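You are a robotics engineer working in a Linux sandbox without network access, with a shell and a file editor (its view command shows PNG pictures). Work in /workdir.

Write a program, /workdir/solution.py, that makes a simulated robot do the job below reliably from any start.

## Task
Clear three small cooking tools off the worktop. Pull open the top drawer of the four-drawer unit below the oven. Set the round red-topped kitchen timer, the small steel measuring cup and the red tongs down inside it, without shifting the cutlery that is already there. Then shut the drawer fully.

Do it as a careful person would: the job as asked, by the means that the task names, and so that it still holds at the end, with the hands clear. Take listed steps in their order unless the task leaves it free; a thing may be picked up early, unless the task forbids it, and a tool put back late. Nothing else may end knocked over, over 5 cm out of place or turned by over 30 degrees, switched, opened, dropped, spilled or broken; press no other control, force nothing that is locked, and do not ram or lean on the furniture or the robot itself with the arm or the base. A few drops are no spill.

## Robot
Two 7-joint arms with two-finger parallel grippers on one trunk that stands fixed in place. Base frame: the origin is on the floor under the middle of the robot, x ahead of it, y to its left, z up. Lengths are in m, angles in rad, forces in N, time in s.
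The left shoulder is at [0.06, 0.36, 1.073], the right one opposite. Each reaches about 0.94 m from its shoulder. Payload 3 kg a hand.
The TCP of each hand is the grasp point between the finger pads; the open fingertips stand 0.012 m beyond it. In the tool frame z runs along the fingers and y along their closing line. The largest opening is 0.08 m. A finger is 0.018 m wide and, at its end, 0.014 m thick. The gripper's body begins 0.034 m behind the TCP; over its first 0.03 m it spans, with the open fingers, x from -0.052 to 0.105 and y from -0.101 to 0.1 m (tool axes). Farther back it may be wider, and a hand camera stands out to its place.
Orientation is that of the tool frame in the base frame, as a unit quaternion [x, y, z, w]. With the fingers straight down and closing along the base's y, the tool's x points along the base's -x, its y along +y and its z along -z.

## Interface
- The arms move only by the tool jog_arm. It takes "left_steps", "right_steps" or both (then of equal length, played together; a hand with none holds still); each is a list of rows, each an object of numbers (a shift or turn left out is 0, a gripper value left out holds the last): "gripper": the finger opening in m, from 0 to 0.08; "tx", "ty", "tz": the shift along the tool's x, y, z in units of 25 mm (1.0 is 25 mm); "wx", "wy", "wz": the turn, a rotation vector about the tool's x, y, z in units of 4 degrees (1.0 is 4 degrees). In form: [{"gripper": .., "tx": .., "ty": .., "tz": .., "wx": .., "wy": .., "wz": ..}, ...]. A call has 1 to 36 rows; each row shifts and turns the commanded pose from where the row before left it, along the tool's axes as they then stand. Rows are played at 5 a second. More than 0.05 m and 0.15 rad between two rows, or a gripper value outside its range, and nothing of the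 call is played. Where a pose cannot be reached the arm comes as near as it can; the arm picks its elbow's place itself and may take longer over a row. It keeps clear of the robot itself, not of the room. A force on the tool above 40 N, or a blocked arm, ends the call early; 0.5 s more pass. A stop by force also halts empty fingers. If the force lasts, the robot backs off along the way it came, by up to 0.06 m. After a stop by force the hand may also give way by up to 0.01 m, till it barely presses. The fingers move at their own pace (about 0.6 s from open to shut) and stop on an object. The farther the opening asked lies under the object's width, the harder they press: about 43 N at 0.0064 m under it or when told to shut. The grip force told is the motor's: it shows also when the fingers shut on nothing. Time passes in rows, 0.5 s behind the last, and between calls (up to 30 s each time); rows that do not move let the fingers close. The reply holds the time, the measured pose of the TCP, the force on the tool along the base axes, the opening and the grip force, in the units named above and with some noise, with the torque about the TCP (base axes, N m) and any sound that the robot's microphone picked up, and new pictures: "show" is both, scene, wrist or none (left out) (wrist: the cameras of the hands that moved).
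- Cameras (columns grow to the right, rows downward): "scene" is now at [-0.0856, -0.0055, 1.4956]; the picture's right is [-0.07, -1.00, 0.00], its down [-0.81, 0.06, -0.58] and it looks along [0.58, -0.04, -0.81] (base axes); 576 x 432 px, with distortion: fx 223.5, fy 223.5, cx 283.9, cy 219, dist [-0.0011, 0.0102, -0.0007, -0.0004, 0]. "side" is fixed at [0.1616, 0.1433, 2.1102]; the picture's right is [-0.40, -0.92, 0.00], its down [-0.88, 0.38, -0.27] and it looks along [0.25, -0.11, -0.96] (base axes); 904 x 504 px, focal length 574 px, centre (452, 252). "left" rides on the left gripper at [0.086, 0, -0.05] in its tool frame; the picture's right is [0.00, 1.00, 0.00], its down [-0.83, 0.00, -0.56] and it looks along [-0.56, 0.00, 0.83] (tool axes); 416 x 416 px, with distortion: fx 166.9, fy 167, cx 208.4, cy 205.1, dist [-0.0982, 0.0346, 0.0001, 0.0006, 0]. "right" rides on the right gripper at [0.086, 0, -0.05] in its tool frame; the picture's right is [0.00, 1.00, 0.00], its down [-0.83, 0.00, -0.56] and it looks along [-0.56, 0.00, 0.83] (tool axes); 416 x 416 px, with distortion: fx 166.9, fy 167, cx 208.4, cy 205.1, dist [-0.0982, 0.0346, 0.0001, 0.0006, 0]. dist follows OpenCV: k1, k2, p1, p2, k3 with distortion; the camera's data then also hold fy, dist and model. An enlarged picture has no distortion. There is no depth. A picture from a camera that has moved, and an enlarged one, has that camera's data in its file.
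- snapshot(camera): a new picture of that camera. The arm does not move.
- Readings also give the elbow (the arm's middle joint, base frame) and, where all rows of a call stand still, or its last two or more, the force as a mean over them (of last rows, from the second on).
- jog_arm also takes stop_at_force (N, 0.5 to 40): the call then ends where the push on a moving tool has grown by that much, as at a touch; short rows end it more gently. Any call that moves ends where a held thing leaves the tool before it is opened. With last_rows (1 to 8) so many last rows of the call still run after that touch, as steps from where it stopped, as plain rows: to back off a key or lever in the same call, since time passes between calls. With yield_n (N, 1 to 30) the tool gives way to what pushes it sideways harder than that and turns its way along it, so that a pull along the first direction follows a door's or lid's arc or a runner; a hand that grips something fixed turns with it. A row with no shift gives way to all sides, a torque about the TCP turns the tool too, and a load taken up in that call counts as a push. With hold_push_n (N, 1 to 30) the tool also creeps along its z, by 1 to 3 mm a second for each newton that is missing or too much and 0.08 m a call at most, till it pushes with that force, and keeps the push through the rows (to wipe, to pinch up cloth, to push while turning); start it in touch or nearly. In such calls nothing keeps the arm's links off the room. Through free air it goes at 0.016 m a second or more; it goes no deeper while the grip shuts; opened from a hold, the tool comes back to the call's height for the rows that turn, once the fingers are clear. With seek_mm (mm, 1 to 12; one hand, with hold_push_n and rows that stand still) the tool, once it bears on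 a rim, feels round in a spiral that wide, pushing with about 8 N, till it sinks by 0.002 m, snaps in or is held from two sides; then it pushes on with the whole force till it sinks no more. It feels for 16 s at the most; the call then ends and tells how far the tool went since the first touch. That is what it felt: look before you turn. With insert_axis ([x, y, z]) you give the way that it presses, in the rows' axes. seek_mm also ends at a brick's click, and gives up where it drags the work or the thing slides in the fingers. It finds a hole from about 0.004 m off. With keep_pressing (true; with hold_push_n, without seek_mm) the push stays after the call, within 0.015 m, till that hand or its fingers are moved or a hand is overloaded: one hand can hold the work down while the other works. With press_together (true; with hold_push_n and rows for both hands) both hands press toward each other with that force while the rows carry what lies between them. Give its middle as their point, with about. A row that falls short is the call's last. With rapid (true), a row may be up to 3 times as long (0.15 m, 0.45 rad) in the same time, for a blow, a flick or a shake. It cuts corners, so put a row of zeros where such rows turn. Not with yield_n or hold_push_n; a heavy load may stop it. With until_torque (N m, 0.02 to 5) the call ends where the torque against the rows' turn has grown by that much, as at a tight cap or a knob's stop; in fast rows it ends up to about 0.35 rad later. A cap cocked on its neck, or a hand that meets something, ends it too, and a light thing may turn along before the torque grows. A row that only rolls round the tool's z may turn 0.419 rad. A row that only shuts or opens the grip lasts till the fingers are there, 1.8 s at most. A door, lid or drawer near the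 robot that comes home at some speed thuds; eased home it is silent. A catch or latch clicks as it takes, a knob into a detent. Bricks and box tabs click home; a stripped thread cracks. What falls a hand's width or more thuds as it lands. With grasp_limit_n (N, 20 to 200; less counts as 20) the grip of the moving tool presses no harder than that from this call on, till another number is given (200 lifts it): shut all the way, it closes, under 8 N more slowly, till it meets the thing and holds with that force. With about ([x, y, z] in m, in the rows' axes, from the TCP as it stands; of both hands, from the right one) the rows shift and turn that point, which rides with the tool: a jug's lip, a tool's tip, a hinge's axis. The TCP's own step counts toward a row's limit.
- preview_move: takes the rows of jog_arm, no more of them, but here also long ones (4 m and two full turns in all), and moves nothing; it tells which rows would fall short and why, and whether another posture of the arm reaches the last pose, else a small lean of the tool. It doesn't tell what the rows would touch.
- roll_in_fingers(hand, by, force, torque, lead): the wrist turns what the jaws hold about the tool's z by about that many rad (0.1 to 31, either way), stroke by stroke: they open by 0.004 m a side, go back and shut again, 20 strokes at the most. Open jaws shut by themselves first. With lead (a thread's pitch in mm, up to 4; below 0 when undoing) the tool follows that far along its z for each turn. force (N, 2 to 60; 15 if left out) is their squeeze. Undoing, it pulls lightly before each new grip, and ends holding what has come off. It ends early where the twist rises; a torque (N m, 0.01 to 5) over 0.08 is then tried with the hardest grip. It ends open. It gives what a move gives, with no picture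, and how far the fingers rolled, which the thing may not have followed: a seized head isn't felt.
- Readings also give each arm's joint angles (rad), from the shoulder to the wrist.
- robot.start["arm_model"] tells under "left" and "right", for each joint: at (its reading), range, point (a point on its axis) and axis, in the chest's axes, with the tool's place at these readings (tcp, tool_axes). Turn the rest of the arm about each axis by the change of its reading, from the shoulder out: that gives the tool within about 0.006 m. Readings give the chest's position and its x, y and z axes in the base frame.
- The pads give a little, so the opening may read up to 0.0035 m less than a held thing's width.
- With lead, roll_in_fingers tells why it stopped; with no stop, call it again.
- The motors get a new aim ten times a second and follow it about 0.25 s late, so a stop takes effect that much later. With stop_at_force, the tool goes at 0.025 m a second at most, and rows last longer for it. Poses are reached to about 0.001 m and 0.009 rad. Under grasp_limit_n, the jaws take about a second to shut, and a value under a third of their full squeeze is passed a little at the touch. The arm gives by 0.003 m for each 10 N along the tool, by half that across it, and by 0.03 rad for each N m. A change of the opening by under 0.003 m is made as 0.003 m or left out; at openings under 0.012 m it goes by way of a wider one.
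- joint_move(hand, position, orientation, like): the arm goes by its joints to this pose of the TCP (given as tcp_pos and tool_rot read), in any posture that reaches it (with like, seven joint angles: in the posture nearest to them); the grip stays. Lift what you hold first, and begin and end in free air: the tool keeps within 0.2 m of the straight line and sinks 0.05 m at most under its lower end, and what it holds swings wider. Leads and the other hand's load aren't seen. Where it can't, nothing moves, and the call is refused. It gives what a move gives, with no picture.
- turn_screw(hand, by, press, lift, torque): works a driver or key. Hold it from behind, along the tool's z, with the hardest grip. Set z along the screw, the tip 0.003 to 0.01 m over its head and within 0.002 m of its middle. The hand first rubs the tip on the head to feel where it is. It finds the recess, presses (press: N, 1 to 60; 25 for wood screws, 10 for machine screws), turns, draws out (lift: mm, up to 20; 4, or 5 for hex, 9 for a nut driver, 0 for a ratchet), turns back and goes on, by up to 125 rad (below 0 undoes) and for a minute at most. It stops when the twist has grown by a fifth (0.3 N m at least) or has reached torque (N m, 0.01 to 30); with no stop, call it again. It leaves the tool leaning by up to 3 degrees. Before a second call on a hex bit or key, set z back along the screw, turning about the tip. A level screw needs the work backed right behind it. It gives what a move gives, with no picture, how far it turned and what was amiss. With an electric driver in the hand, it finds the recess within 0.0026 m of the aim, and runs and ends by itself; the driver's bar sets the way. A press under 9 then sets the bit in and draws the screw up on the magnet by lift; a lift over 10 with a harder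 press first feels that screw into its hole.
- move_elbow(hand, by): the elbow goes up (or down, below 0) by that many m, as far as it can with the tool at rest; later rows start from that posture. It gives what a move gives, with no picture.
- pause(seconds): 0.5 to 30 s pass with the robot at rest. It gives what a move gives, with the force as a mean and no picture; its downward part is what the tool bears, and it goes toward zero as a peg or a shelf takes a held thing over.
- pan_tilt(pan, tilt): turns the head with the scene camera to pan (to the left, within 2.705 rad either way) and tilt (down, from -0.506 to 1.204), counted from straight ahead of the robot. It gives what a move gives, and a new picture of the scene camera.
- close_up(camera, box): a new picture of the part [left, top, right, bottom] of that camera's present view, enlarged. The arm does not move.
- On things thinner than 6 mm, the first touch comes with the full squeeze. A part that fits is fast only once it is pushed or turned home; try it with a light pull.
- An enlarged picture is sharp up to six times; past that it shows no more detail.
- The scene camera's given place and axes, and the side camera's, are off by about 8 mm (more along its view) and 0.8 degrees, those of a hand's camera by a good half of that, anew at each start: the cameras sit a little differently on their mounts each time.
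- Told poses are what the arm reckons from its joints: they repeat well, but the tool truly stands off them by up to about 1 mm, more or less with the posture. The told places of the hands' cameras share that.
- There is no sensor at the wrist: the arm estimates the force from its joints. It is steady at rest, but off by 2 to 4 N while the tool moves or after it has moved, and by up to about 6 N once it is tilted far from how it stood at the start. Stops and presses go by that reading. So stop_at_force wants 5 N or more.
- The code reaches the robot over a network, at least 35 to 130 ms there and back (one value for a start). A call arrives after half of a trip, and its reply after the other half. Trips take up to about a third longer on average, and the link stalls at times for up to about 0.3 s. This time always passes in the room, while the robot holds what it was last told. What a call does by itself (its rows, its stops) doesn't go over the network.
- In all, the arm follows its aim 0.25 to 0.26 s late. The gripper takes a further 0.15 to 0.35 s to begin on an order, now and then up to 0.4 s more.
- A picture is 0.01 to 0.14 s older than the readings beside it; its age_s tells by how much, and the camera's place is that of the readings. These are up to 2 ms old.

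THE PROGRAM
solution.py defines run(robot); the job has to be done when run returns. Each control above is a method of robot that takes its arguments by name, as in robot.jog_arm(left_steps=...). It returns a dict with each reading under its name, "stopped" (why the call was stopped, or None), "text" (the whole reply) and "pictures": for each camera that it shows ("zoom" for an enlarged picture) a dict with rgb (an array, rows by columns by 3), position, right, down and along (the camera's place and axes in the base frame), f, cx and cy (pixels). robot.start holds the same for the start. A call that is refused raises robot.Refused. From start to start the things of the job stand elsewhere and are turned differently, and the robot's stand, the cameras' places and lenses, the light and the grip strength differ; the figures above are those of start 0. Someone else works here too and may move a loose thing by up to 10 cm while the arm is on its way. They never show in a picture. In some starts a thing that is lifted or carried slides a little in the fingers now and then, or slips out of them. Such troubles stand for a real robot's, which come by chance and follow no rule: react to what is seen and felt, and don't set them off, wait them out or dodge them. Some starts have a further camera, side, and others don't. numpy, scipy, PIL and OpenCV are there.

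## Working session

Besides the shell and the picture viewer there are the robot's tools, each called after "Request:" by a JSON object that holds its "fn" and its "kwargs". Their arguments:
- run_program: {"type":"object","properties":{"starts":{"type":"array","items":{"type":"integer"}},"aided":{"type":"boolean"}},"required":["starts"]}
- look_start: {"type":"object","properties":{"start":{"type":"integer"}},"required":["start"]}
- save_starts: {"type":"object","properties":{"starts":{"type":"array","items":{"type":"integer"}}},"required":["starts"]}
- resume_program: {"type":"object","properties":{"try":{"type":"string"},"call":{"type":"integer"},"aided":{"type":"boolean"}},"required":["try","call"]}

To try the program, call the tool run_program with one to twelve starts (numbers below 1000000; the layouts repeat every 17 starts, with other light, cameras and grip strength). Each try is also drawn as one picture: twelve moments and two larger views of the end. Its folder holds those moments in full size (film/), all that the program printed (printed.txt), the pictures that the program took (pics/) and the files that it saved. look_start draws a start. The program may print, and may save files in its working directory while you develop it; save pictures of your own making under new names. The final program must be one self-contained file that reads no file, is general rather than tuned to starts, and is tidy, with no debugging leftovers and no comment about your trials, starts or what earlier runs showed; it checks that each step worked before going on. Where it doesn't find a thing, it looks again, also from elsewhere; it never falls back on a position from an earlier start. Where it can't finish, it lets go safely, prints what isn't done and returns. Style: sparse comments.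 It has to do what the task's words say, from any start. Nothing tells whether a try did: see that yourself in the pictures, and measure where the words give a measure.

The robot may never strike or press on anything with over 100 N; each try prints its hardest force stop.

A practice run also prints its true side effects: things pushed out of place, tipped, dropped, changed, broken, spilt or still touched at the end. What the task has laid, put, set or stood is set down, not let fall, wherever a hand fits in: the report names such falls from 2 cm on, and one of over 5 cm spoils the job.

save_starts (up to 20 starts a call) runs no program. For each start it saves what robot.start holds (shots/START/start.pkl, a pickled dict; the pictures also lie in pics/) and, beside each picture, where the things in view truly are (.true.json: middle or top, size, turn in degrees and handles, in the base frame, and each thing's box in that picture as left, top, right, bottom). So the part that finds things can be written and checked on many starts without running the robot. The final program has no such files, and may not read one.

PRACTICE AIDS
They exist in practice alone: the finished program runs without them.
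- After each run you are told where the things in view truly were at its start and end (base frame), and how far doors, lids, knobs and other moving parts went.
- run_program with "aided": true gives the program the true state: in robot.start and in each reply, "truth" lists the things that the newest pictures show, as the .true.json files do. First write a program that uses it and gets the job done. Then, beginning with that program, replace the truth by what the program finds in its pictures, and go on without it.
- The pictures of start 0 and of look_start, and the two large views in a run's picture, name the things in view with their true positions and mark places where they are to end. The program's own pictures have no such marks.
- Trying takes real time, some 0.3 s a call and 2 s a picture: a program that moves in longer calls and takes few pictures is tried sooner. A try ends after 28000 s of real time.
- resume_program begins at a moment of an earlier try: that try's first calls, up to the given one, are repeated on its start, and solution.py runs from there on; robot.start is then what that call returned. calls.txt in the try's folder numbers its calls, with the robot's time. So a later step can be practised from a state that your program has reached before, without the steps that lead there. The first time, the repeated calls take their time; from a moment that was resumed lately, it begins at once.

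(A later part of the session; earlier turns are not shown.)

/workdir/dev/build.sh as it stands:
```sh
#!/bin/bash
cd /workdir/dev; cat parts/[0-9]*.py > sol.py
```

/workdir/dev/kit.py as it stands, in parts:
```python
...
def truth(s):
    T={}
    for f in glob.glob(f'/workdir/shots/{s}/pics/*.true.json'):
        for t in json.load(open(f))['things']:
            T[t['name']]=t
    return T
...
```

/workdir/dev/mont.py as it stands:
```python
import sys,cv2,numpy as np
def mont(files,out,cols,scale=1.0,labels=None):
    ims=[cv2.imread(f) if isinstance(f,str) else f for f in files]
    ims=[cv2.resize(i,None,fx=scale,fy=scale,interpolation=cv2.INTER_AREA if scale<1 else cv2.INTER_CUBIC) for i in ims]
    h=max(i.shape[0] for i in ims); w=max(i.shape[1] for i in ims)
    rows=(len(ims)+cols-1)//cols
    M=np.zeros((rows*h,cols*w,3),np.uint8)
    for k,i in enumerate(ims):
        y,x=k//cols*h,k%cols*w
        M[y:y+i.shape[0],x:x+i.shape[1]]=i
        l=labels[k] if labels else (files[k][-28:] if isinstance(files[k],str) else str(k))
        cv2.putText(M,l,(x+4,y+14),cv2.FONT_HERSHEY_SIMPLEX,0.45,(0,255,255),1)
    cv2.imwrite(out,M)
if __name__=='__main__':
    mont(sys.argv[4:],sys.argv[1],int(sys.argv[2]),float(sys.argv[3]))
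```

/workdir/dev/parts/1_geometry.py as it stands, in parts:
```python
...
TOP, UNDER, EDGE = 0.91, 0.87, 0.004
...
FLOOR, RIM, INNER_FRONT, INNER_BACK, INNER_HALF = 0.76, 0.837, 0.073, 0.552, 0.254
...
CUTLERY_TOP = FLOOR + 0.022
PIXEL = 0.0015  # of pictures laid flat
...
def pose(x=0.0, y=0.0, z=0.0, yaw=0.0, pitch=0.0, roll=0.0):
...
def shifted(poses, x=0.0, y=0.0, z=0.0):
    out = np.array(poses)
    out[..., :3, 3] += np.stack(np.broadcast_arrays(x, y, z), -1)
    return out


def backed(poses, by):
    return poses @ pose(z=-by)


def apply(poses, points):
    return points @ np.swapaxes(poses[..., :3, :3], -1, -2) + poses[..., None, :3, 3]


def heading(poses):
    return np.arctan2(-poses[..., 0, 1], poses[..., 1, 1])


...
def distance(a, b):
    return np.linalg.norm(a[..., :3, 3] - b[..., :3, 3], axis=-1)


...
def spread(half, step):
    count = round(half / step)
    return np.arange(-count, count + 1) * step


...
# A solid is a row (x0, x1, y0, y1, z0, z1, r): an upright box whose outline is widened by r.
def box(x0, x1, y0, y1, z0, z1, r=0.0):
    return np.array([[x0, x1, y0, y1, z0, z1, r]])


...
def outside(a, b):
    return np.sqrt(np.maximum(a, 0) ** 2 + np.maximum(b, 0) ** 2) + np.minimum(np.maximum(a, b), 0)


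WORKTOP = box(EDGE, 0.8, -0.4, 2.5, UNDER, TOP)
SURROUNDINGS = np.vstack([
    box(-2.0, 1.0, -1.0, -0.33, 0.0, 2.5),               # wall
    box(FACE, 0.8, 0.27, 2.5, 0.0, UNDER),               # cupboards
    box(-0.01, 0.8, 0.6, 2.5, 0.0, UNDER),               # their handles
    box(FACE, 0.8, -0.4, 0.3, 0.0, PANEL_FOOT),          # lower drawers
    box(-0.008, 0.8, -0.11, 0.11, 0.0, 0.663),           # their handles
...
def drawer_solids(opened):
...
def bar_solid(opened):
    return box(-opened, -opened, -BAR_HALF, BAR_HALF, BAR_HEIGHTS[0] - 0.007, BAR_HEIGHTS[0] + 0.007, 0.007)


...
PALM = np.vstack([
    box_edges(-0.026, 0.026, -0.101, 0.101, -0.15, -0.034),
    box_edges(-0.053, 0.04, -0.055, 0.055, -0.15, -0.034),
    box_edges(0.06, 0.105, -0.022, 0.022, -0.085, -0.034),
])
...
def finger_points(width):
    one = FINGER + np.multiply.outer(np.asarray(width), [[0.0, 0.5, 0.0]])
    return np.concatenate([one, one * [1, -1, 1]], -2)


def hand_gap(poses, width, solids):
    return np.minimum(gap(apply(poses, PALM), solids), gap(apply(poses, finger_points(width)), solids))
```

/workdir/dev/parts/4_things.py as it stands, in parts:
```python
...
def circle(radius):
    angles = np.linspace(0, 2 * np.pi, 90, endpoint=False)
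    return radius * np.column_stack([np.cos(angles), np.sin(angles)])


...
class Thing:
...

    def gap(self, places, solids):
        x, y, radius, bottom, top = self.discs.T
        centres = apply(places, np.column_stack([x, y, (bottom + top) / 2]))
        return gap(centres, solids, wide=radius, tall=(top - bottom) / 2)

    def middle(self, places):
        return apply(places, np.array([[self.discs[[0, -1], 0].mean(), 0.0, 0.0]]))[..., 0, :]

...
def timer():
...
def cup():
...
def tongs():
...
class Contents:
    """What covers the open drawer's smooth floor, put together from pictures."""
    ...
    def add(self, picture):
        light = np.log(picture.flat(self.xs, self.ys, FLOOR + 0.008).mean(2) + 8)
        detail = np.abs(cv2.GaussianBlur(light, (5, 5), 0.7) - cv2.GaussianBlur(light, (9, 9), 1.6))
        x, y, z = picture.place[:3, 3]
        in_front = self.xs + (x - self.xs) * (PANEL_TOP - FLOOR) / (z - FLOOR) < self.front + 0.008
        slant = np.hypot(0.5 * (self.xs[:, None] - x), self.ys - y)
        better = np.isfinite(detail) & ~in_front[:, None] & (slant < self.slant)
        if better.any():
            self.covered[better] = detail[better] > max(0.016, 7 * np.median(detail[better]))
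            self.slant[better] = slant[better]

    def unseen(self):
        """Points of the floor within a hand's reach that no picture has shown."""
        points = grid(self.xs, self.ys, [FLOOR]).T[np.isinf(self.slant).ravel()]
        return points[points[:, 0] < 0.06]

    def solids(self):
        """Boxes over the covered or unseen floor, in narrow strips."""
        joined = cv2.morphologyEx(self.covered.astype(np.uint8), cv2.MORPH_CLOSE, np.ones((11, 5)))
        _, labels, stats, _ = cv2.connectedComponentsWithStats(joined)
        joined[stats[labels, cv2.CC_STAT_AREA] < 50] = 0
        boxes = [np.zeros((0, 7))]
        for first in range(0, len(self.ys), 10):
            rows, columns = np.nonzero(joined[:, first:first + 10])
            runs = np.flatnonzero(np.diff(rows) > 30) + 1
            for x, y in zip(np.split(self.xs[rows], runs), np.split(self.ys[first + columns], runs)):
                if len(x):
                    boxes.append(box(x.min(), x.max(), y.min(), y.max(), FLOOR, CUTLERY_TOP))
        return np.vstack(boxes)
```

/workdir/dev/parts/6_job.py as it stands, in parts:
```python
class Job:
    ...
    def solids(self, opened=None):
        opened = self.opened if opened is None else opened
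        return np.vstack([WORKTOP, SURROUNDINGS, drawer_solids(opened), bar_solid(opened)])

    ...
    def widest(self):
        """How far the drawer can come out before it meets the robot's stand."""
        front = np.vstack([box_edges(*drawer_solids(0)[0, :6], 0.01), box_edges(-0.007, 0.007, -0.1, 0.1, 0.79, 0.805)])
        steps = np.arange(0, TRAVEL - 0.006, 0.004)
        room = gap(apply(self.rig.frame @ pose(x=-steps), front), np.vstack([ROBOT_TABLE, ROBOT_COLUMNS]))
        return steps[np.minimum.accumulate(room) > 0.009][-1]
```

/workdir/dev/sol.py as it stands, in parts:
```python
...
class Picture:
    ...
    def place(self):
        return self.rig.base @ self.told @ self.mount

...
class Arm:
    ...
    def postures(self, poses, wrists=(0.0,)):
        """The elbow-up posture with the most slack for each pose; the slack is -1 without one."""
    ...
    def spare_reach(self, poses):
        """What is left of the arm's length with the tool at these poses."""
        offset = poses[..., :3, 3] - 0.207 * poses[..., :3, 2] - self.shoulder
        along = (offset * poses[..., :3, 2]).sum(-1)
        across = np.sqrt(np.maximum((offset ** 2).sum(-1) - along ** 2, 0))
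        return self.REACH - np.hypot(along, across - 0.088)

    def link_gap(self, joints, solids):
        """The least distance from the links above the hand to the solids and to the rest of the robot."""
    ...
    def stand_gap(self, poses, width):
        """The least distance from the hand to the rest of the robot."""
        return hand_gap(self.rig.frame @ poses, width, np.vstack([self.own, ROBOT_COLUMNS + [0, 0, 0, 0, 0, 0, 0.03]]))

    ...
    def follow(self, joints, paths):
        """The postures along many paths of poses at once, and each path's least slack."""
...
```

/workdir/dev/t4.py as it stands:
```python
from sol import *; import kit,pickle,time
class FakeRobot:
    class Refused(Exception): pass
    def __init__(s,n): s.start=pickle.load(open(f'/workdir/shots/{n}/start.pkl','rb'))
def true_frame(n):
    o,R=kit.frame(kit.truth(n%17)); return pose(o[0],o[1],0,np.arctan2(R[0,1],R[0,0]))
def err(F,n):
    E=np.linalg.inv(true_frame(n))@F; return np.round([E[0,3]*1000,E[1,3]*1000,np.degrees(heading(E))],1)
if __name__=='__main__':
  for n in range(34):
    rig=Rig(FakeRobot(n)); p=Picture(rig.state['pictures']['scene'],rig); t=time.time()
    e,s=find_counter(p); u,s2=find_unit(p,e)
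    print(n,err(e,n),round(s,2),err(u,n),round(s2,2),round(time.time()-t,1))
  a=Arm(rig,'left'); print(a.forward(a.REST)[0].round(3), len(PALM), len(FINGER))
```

View /workdir/dev/m1.png

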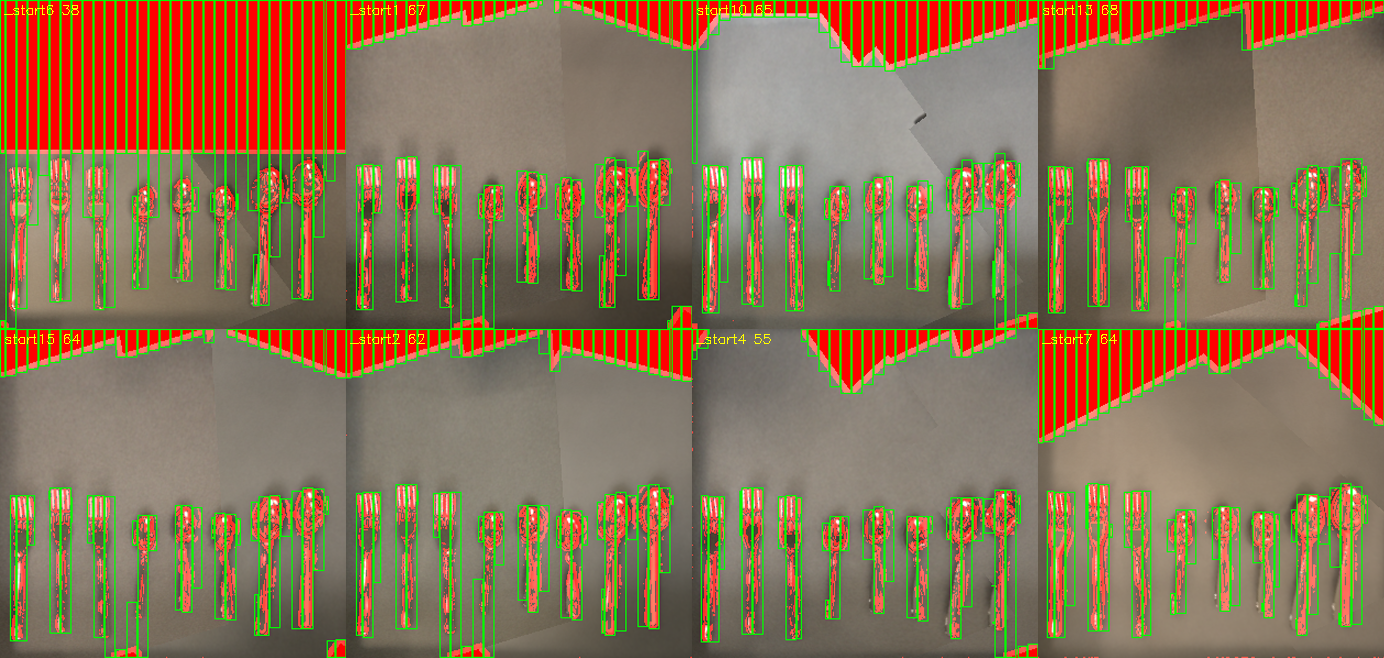

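```bash
cd /workdir/dev; python3 - <<'E'
s=open('parts/4_things.py').read()
a=s.index('    def solids(self):\n        """Boxes over')
s=s[:a]+'''    def gap(self, points, wide=0.0, tall=0.0):
        """The least distance from each set of points (or upright cylinders) to the contents."""
        row, column = (np.clip(np.round((points[..., i] - axis[0]) / PIXEL), 0, len(axis) - 1).astype(int)
                       for i, axis in enumerate((self.xs, self.ys)))
        return outside(self.distance[row, column] - wide, points[..., 2] - tall - CUTLERY_TOP).min(-1)
'''
s=s.replace('''            self.slant[better] = slant[better]
''','''            self.slant[better] = slant[better]
        self.outline()

    def outline(self):
        joined = cv2.morphologyEx(self.covered.astype(np.uint8), cv2.MORPH_CLOSE, np.ones((15, 5)))
        _, labels, stats, _ = cv2.connectedComponentsWithStats(joined)
        joined[stats[labels, cv2.CC_STAT_AREA] < 50] = 0
        self.distance = cv2.distanceTransform(1 - joined, cv2.DIST_L2, 5) * PIXEL
''')
s=s.replace('''    def gap(self, places, solids):
        x, y, radius, bottom, top = self.discs.T
        centres = apply(places, np.column_stack([x, y, (bottom + top) / 2]))
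        return gap(centres, solids, wide=radius, tall=(top - bottom) / 2)
''','''    def cylinders(self, places):
        x, y, radius, bottom, top = self.discs.T
        return dict(points=apply(places, np.column_stack([x, y, (bottom + top) / 2])), wide=radius, tall=(top - bottom) / 2)

    def gap(self, places, solids):
        return gap(solids=solids, **self.cylinders(places))
''')
open('parts/4_things.py','w').write(s)
s=open('parts/1_geometry.py').read()
s=s.replace('''def hand_gap(poses, width, solids):
    return np.minimum(gap(apply(poses, PALM), solids), gap(apply(poses, finger_points(width)), solids))''','''def hand_points(poses, width):
    return np.concatenate([apply(poses, PALM), apply(poses, finger_points(width))], -2)


def hand_gap(poses, width, solids):
    return gap(hand_points(poses, width), solids)''')
s=s.replace('''def box(x0''','''def solids_of(*parts):
    return np.vstack([np.zeros((0, 7)), *parts])


def box(x0''') if False else s
open('parts/1_geometry.py','w').write(s)
E
cat > parts/5_plan.py <<'E'


APPROACH = 0.075
NOTHING = np.zeros((0, 7))


def worth(share):
    """Rises with a clearance's share of what is ample; no clearance is worth nothing at all."""
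    return np.where(share > 0.1, np.sqrt(np.clip(share, 0, 1)), -9.0)


@dataclass(eq=False)
class Carry:
    """A way to pick a thing up and set it down elsewhere."""
    arm: Arm
    thing: Thing
    grip: np.ndarray
    opening: float
    width: float
    joints: np.ndarray  # the posture in which the hand starts its approach
    path: np.ndarray    # the thing's poses: lifted, ..., over the entry, low at the entry, over the spot, on it
    merit: float


class Planner:
    """Tries many grips and spots for one arm and one thing, and keeps those that leave room."""

    def __init__(self, arm, thing, furniture, others, contents):
        self.arm, self.thing, self.contents = arm, thing, contents
        self.furniture, self.others = furniture, others
        self.near = np.vstack([furniture[:6], others])
        self.random = np.random.default_rng(1)

    def picks(self):
        """The grips that the arm can take where the thing lies, with their postures and worth."""
        arm, thing = self.arm, self.thing
        tools = thing.place @ thing.grips
        approach = np.stack([backed(tools, APPROACH * share) for share in (1, 0.6, 0.3, 0)], 1)
        opening = thing.holds[:, :1]
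        room = np.minimum(hand_gap(approach, opening, np.vstack([self.furniture[1:], self.others])).min(1),
                          gap(apply(tools, PALM), WORKTOP))
        room = np.minimum(room, hand_gap(approach, opening, WORKTOP).min(1) + 0.012 * (thing.place[2, 3] > UNDER))
        clears_itself = gap(apply(tools, PALM), thing.solids(thing.place)) > 0
        keep = np.flatnonzero(clears_itself & (room > 0.001) & (arm.spare_reach(approach).min(1) > 0.002))
        if not len(keep):
            return keep, None, None, None
        joints, slack = arm.postures(approach[keep, 0])
        along, later = arm.follow(joints, approach[keep, 1:])
        links = arm.link_gap(along[:, -1], np.vstack([self.furniture, self.others]))
        value = worth(np.min([room[keep] / 0.012, np.minimum(slack, later) / 0.25, links / 0.04], 0))
        good = value > 0
        return keep[good], joints[good], along[good, -1], (value - thing.holds[keep, 2])[good]

    def spot_room(self, spots):
        room = self.thing.gap(spots, self.near[int(spots[0, 2, 3] > UNDER):])
        return np.minimum(room, self.contents.gap(**self.thing.cylinders(spots)) + (spots[:, 2, 3] > FLOOR))

    def hand_room(self, tools, opening):
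        hand = hand_points(tools, opening)
        room = gap(hand + [0, 0, 0.012] * (tools[..., None, 2:3, 3] > TOP), self.near)
        return np.minimum(room, self.contents.gap(hand) + 0.004)

    def rate(self, spots, grips):
        places = pose(*spots.T)
        tools = places @ self.thing.grips[grips]
        value = worth(self.spot_room(places) / 0.016) + worth(self.arm.spare_reach(tools) / 0.012)
        good = value > 0
        value[good] += worth(self.hand_room(tools[good], self.thing.holds[grips[good], 0]) / 0.016)
        return value - 0.02 * np.abs(spots[:, 3] - heading(self.thing.place)) - 2

    def paths(self, spots, grips, lifts):
        """The thing's poses on its way. It stays over the worktop or the drawer all along."""
        thing, places = self.thing, pose(*spots.T)
        body = thing.cylinders(places)
        depth = np.maximum((body["points"][..., 0] + body["wide"]).max(1),
                           apply(places @ thing.grips[grips], PALM)[..., 0].max(1))
        entry = np.maximum(depth - EDGE + 0.016, 0) * (spots[:, 2] < UNDER)
        start, end = thing.middle(thing.place), shifted(places, x=-entry)
        corner = np.where(spots[:, 2:3] < UNDER, [0.04, min(start[1], 0.2), 0], (start + thing.middle(end)) / 2)
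        legs = np.vstack([np.linspace(start, corner, 6), np.linspace(corner, thing.middle(end), 6)[1:]])
        turns = np.linspace(heading(thing.place), spots[:, 3], len(legs))
        level = pose(legs[..., 0], legs[..., 1], TOP + lifts, turns) @ pose(*-thing.middle(np.eye(4)))
        low = np.maximum(CUTLERY_TOP + 0.012 - spots[:, 2], 0.02)
        return np.stack([*level, shifted(end, z=low), shifted(places, z=low), places], 1)

    def carries(self, xs, ys, level, count=60):
        """Good ways to spots within the ranges on that level, well spread."""
        arm, thing, random = self.arm, self.thing, self.random
        grips, hovers, holds, values = self.picks()
        if not len(grips):
            return []
        turn = heading(thing.place)
        spots = random.uniform([xs[0], ys[0], level, turn - 4.5], [xs[1], ys[1], level, turn + 4.5], (60000, 4))
        spots = spots[self.spot_room(pose(*spots.T)) > 0.002]
        if not len(spots):
            return []
        spots, picks = spots[random.integers(len(spots), size=9000)], random.integers(len(grips), size=9000)
        rated = self.rate(spots, grips[picks]) + values[picks]
        best = self.spread_out(spots, rated, 3 * count)
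        if not len(best):
            return []
        spots, picks = spots[best], picks[best]
        for noise in (0.006, 0.003):
            tries = spots + random.normal(0, noise, (9, *spots.shape)) * [1, 1, 0, 12]
            tries[0] = spots
            rated = np.array([self.rate(some, grips[picks]) for some in tries])
            spots, rated = tries[rated.argmax(0), np.arange(len(spots))], rated.max(0) + values[picks]

        solids, chosen = np.vstack([self.furniture, self.others]), grips[picks]
        paths = self.paths(spots, chosen, 0.035)
        tools = paths @ thing.grips[chosen, None]
        low_room = np.minimum(thing.gap(paths[:, 1:-3], solids), gap(apply(tools[:, 1:-3], PALM), solids)).min(1)
        paths = self.paths(spots, chosen, np.where(low_room > 0.025, 0.035, 0.085))
        tools = paths @ thing.grips[chosen, None]
        away = np.stack([backed(tools[:, -1], APPROACH * share) for share in (0.3, 0.6, 1)], 1)
        down = (paths[:, -4:-3] + paths[:, -3:-2]) / 2
        passed = np.concatenate([paths[:, 1:-1], down], 1)
        room = np.min([thing.gap(passed, solids).min(1),
                       hand_gap(passed @ thing.grips[chosen, None], thing.holds[chosen, 1:2], solids).min(1),
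                       self.hand_room(away, thing.holds[chosen, :1]).min(1)], 0)
        along, slack = arm.follow(holds[picks], np.concatenate([tools, away], 1))
        links = np.minimum(arm.link_gap(along, solids), arm.stand_gap(np.concatenate([tools, away], 1), 0.08)).min(1)
        merit = rated + worth(np.min([room / 0.012, slack / 0.25, links / 0.04], 0)) - 1
        merit -= 0.05 * (low_room <= 0.025) + 0.7 * distance(paths[:, -3], paths[:, -2])
        return [Carry(arm, thing, thing.grips[chosen[i]], *thing.holds[chosen[i], :2], hovers[picks[i]], paths[i], merit[i])
                for i in self.spread_out(spots, merit, count)]

    def spread_out(self, spots, merit, count):
        """The best spot of each kind of place and turn, best first."""
        order = np.argsort(-merit)[:np.count_nonzero(merit > -3)]
        turns = np.mod(spots[order, 3], 2 * np.pi) * (len(self.thing.discs) > 1)
        cells = np.floor(np.column_stack([spots[order, :2] / [0.03, 0.025], turns / 0.35]))
        ranks = np.zeros(len(order))
        seen = {}
        for i, cell in enumerate(map(tuple, cells)):
            ranks[i] = seen[cell] = seen.get(cell, -1) + 1
        return order[np.argsort(0.25 * ranks - merit[order], kind="stable")[:count]]


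def clash(earlier, later):
    """For each pair of carries, what the later one loses by the earlier one's thing lying there."""
    thing = later[0].thing
    places = np.array([[*c.path[-3:], (c.path[-3] + c.path[-2]) / 2] for c in later])
    hands = hand_points(places @ np.array([[c.grip] for c in later]), np.array([[c.opening] for c in later]))
    solids = [c.thing.solids(c.path[-1]) for c in earlier]
    return 1 - worth(np.array([np.minimum(thing.gap(places, s), gap(hands, s)).min(1) for s in solids]) / 0.016)


def best_together(pools):
    """One carry from each pool, to be made in that order, and their joint merit."""
    def laid(values, *axes):
        return np.expand_dims(values, tuple(set(range(len(pools))) - set(axes)))

    total = sum(laid(np.array([c.merit for c in pool]), i) for i, pool in enumerate(pools))
    for i, j in itertools.combinations(range(len(pools)), 2):
        total = total - laid(clash(pools[i], pools[j]), i, j)
    return [pool[i] for pool, i in zip(pools, np.unravel_index(total.argmax(), total.shape))], total.max()
E
python3 - <<'E'
s=open('/workdir/dev/parts/6_job.py').read()
s=s.replace("np.vstack([WORKTOP, SURROUNDINGS, drawer_solids(opened), bar_solid(opened)])","np.vstack([WORKTOP, drawer_solids(opened), bar_solid(opened), SURROUNDINGS])")
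open('/workdir/dev/parts/6_job.py','w').write(s)
E
cat > t15.py <<'E'
from t4 import *
from mont import mont
import sys
np.set_printoptions(precision=2,suppress=True,linewidth=200)
OFF={'kitchen timer':pose(),'measuring cup':pose(-0.0435),'tongs':pose(-0.136,-0.015)}
def contents(d):
    C=Contents(d); X=C.xs[:,None]+d; Y=C.ys[None]; C.covered[:]=False
    for y,x0,x1,w in [(0.21,.111,.312,.014),(.154,.12,.322,.014),(.098,.111,.312,.014),(.042,.138,.284,.016),(-.014,.148,.294,.016),(-.07,.138,.284,.016),(-.126,.114,.31,.022),(-.182,.124,.32,.022)]:
        C.covered|=(X>x0)&(X<x1)&(abs(Y-y)<np.where(X>x1-0.06,w,0.008))
    C.outline(); return C
def setup(n):
    j=Job(FakeRobot(n)); j.rig.frame=true_frame(n); j.opened=j.widest(); T=kit.truth(n%17); j.things=[timer(),cup(),tongs()]
    for th,k in zip(j.things,OFF):
        c=apply(j.rig.base,np.array([T[k]['centre']]))[0]; th.place=pose(c[0],c[1],TOP,np.radians(T[k]['yaw'])-heading(j.rig.frame))@OFF[k]
    j.contents=contents(j.opened); return j
def draw(j,cs):
    im=np.full((420,420,3),255,np.uint8); px=lambda p:(int(330-p[1]*400),int(180-p[0]*400))
    px=lambda p:(int(210-p[1]*700),int(90-p[0]*700))
    C=j.contents; 
    for r,c in zip(*np.nonzero(C.covered)): cv2.circle(im,px((C.xs[r],C.ys[c])),1,(150,150,150),-1)
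    cv2.rectangle(im,px((INNER_FRONT-j.opened,-INNER_HALF)),px((INNER_BACK-j.opened,INNER_HALF)),(0,0,0),1); cv2.line(im,px((EDGE,-1)),px((EDGE,1)),(255,0,0),1)
    for c,col in zip(cs,[(0,0,255),(0,160,0),(200,0,200)]):
        for s in c.thing.solids(c.path[-1]): cv2.circle(im,px((s[0],s[2])),int(s[6]*700),col,1)
        for p in hand_points(c.path[-1]@c.grip,c.opening):
            if p[2]<0.87: cv2.circle(im,px(p),1,col,-1)
    return im
if __name__=='__main__':
  ims=[];L=[]
  for n in map(int,sys.argv[1:]):
    j=setup(n); t=time.time(); pools=[]
    for i,th in enumerate(j.things):
        others=np.vstack([NOTHING]+[o.solids(o.place) for o in j.things[i+1:]])
        pool=[c for a in j.arms for c in Planner(a,th,j.solids(),others,j.contents).carries((INNER_FRONT-j.opened,INNER_BACK-j.opened),(-INNER_HALF,INNER_HALF),FLOOR)]
        pools.append(pool)
    print(n,'d %.3f'%j.opened,[(len(p),round(max([c.merit for c in p]+[-9]),2).item() if p else 0) for p in pools],end=' ')
    cs,m=best_together([p for p in pools if p]) if any(pools) else ([],0)
    print('%.2f'%m,['%s %.2f'%(c.arm.side[0],c.merit) for c in cs],'%.1fs'%(time.time()-t),flush=True)
    ims.append(draw(j,cs)); L.append(str(n))
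  mont(ims,'m%d.png'%(1+(sys.argv[1]!='0')),5,0.8,L)
E
./build.sh; export OMP_NUM_THREADS=1; (python3 t15.py 0 1 2 3 4 5 6 7 8 > o1.txt 2>&1 &  python3 t15.py 9 10 11 12 13 14 15 16 > o2.txt 2>&1; wait); cat o1.txt o2.txt
```

```text
0 d 0.464 [(120, 1.95), (60, 1.94), (120, 1.96)] 5.81 ['r 1.93', 'l 1.91', 'r 1.96'] 11.9s
1 d 0.468 [(60, 1.92), (60, 1.87), (106, 1.81)] 4.19 ['r 1.17', 'l 1.63', 'r 1.40'] 10.2s
2 d 0.468 [(86, 1.91), (120, 1.95), (120, 1.95)] 5.67 ['l 1.88', 'l 1.90', 'r 1.90'] 13.6s
3 d 0.464 [(99, 1.94), (61, 1.95), (120, 1.97)] 5.84 ['l 1.94', 'l 1.93', 'r 1.97'] 15.3s
4 d 0.468 [(60, 1.95), (60, 1.95), (120, 1.98)] 5.68 ['l 1.86', 'l 1.89', 'l 1.98'] 11.8s
5 d 0.468 [(60, 2.0), (60, 1.94), (60, 1.97)] 5.80 ['l 1.94', 'l 1.92', 'l 1.94'] 7.3s
6 d 0.332 [(2, 0.93), (3, 1.23), (0, 0)] 2.16 ['l 0.93', 'l 1.23'] 6.8s
7 d 0.468 [(117, 1.95), (60, 1.9), (120, 1.97)] 5.15 ['r 1.46', 'l 1.84', 'l 1.86'] 11.0s
8 d 0.468 [(60, 2.0), (60, 1.94), (60, 1.96)] 5.84 ['l 1.98', 'l 1.90', 'l 1.96'] 8.1s
9 d 0.468 [(120, 1.99), (120, 1.99), (43, 1.84)] 5.23 ['r 1.86', 'r 1.61', 'l 1.84'] 10.2s
10 d 0.432 [(65, 1.92), (60, 1.92), (99, 1.82)] 5.08 ['l 1.92', 'l 1.87', 'r 1.55'] 11.4s
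11 d 0.468 [(120, 2.0), (120, 1.99), (60, 1.99)] 5.64 ['l 1.88', 'l 1.96', 'l 1.83'] 13.0s
12 d 0.468 [(89, 1.95), (60, 1.95), (60, 1.97)] 5.68 ['l 1.90', 'l 1.88', 'l 1.97'] 11.1s
13 d 0.468 [(60, 1.59), (60, 1.68), (120, 1.95)] 5.04 ['l 1.48', 'l 1.62', 'r 1.95'] 8.6s
14 d 0.464 [(60, 1.95), (47, 1.91), (120, 1.93)] 5.41 ['l 1.62', 'l 1.85', 'r 1.93'] 9.1s
15 d 0.468 [(120, 1.99), (60, 1.97), (51, 1.83)] 4.04 ['r 1.65', 'l 1.66', 'l 1.25'] 9.4s
16 d 0.468 [(60, 1.95), (60, 1.93), (60, 1.99)] 5.49 ['l 1.76', 'l 1.90', 'l 1.84'] 9.5s
```

```bash
cd /workdir/dev; python3 -c "
import cv2,numpy as np
cv2.imwrite('m1.png',np.vstack([cv2.imread('m1.png'),cv2.imread('m2.png')]))"
```

```text
(no output)
```

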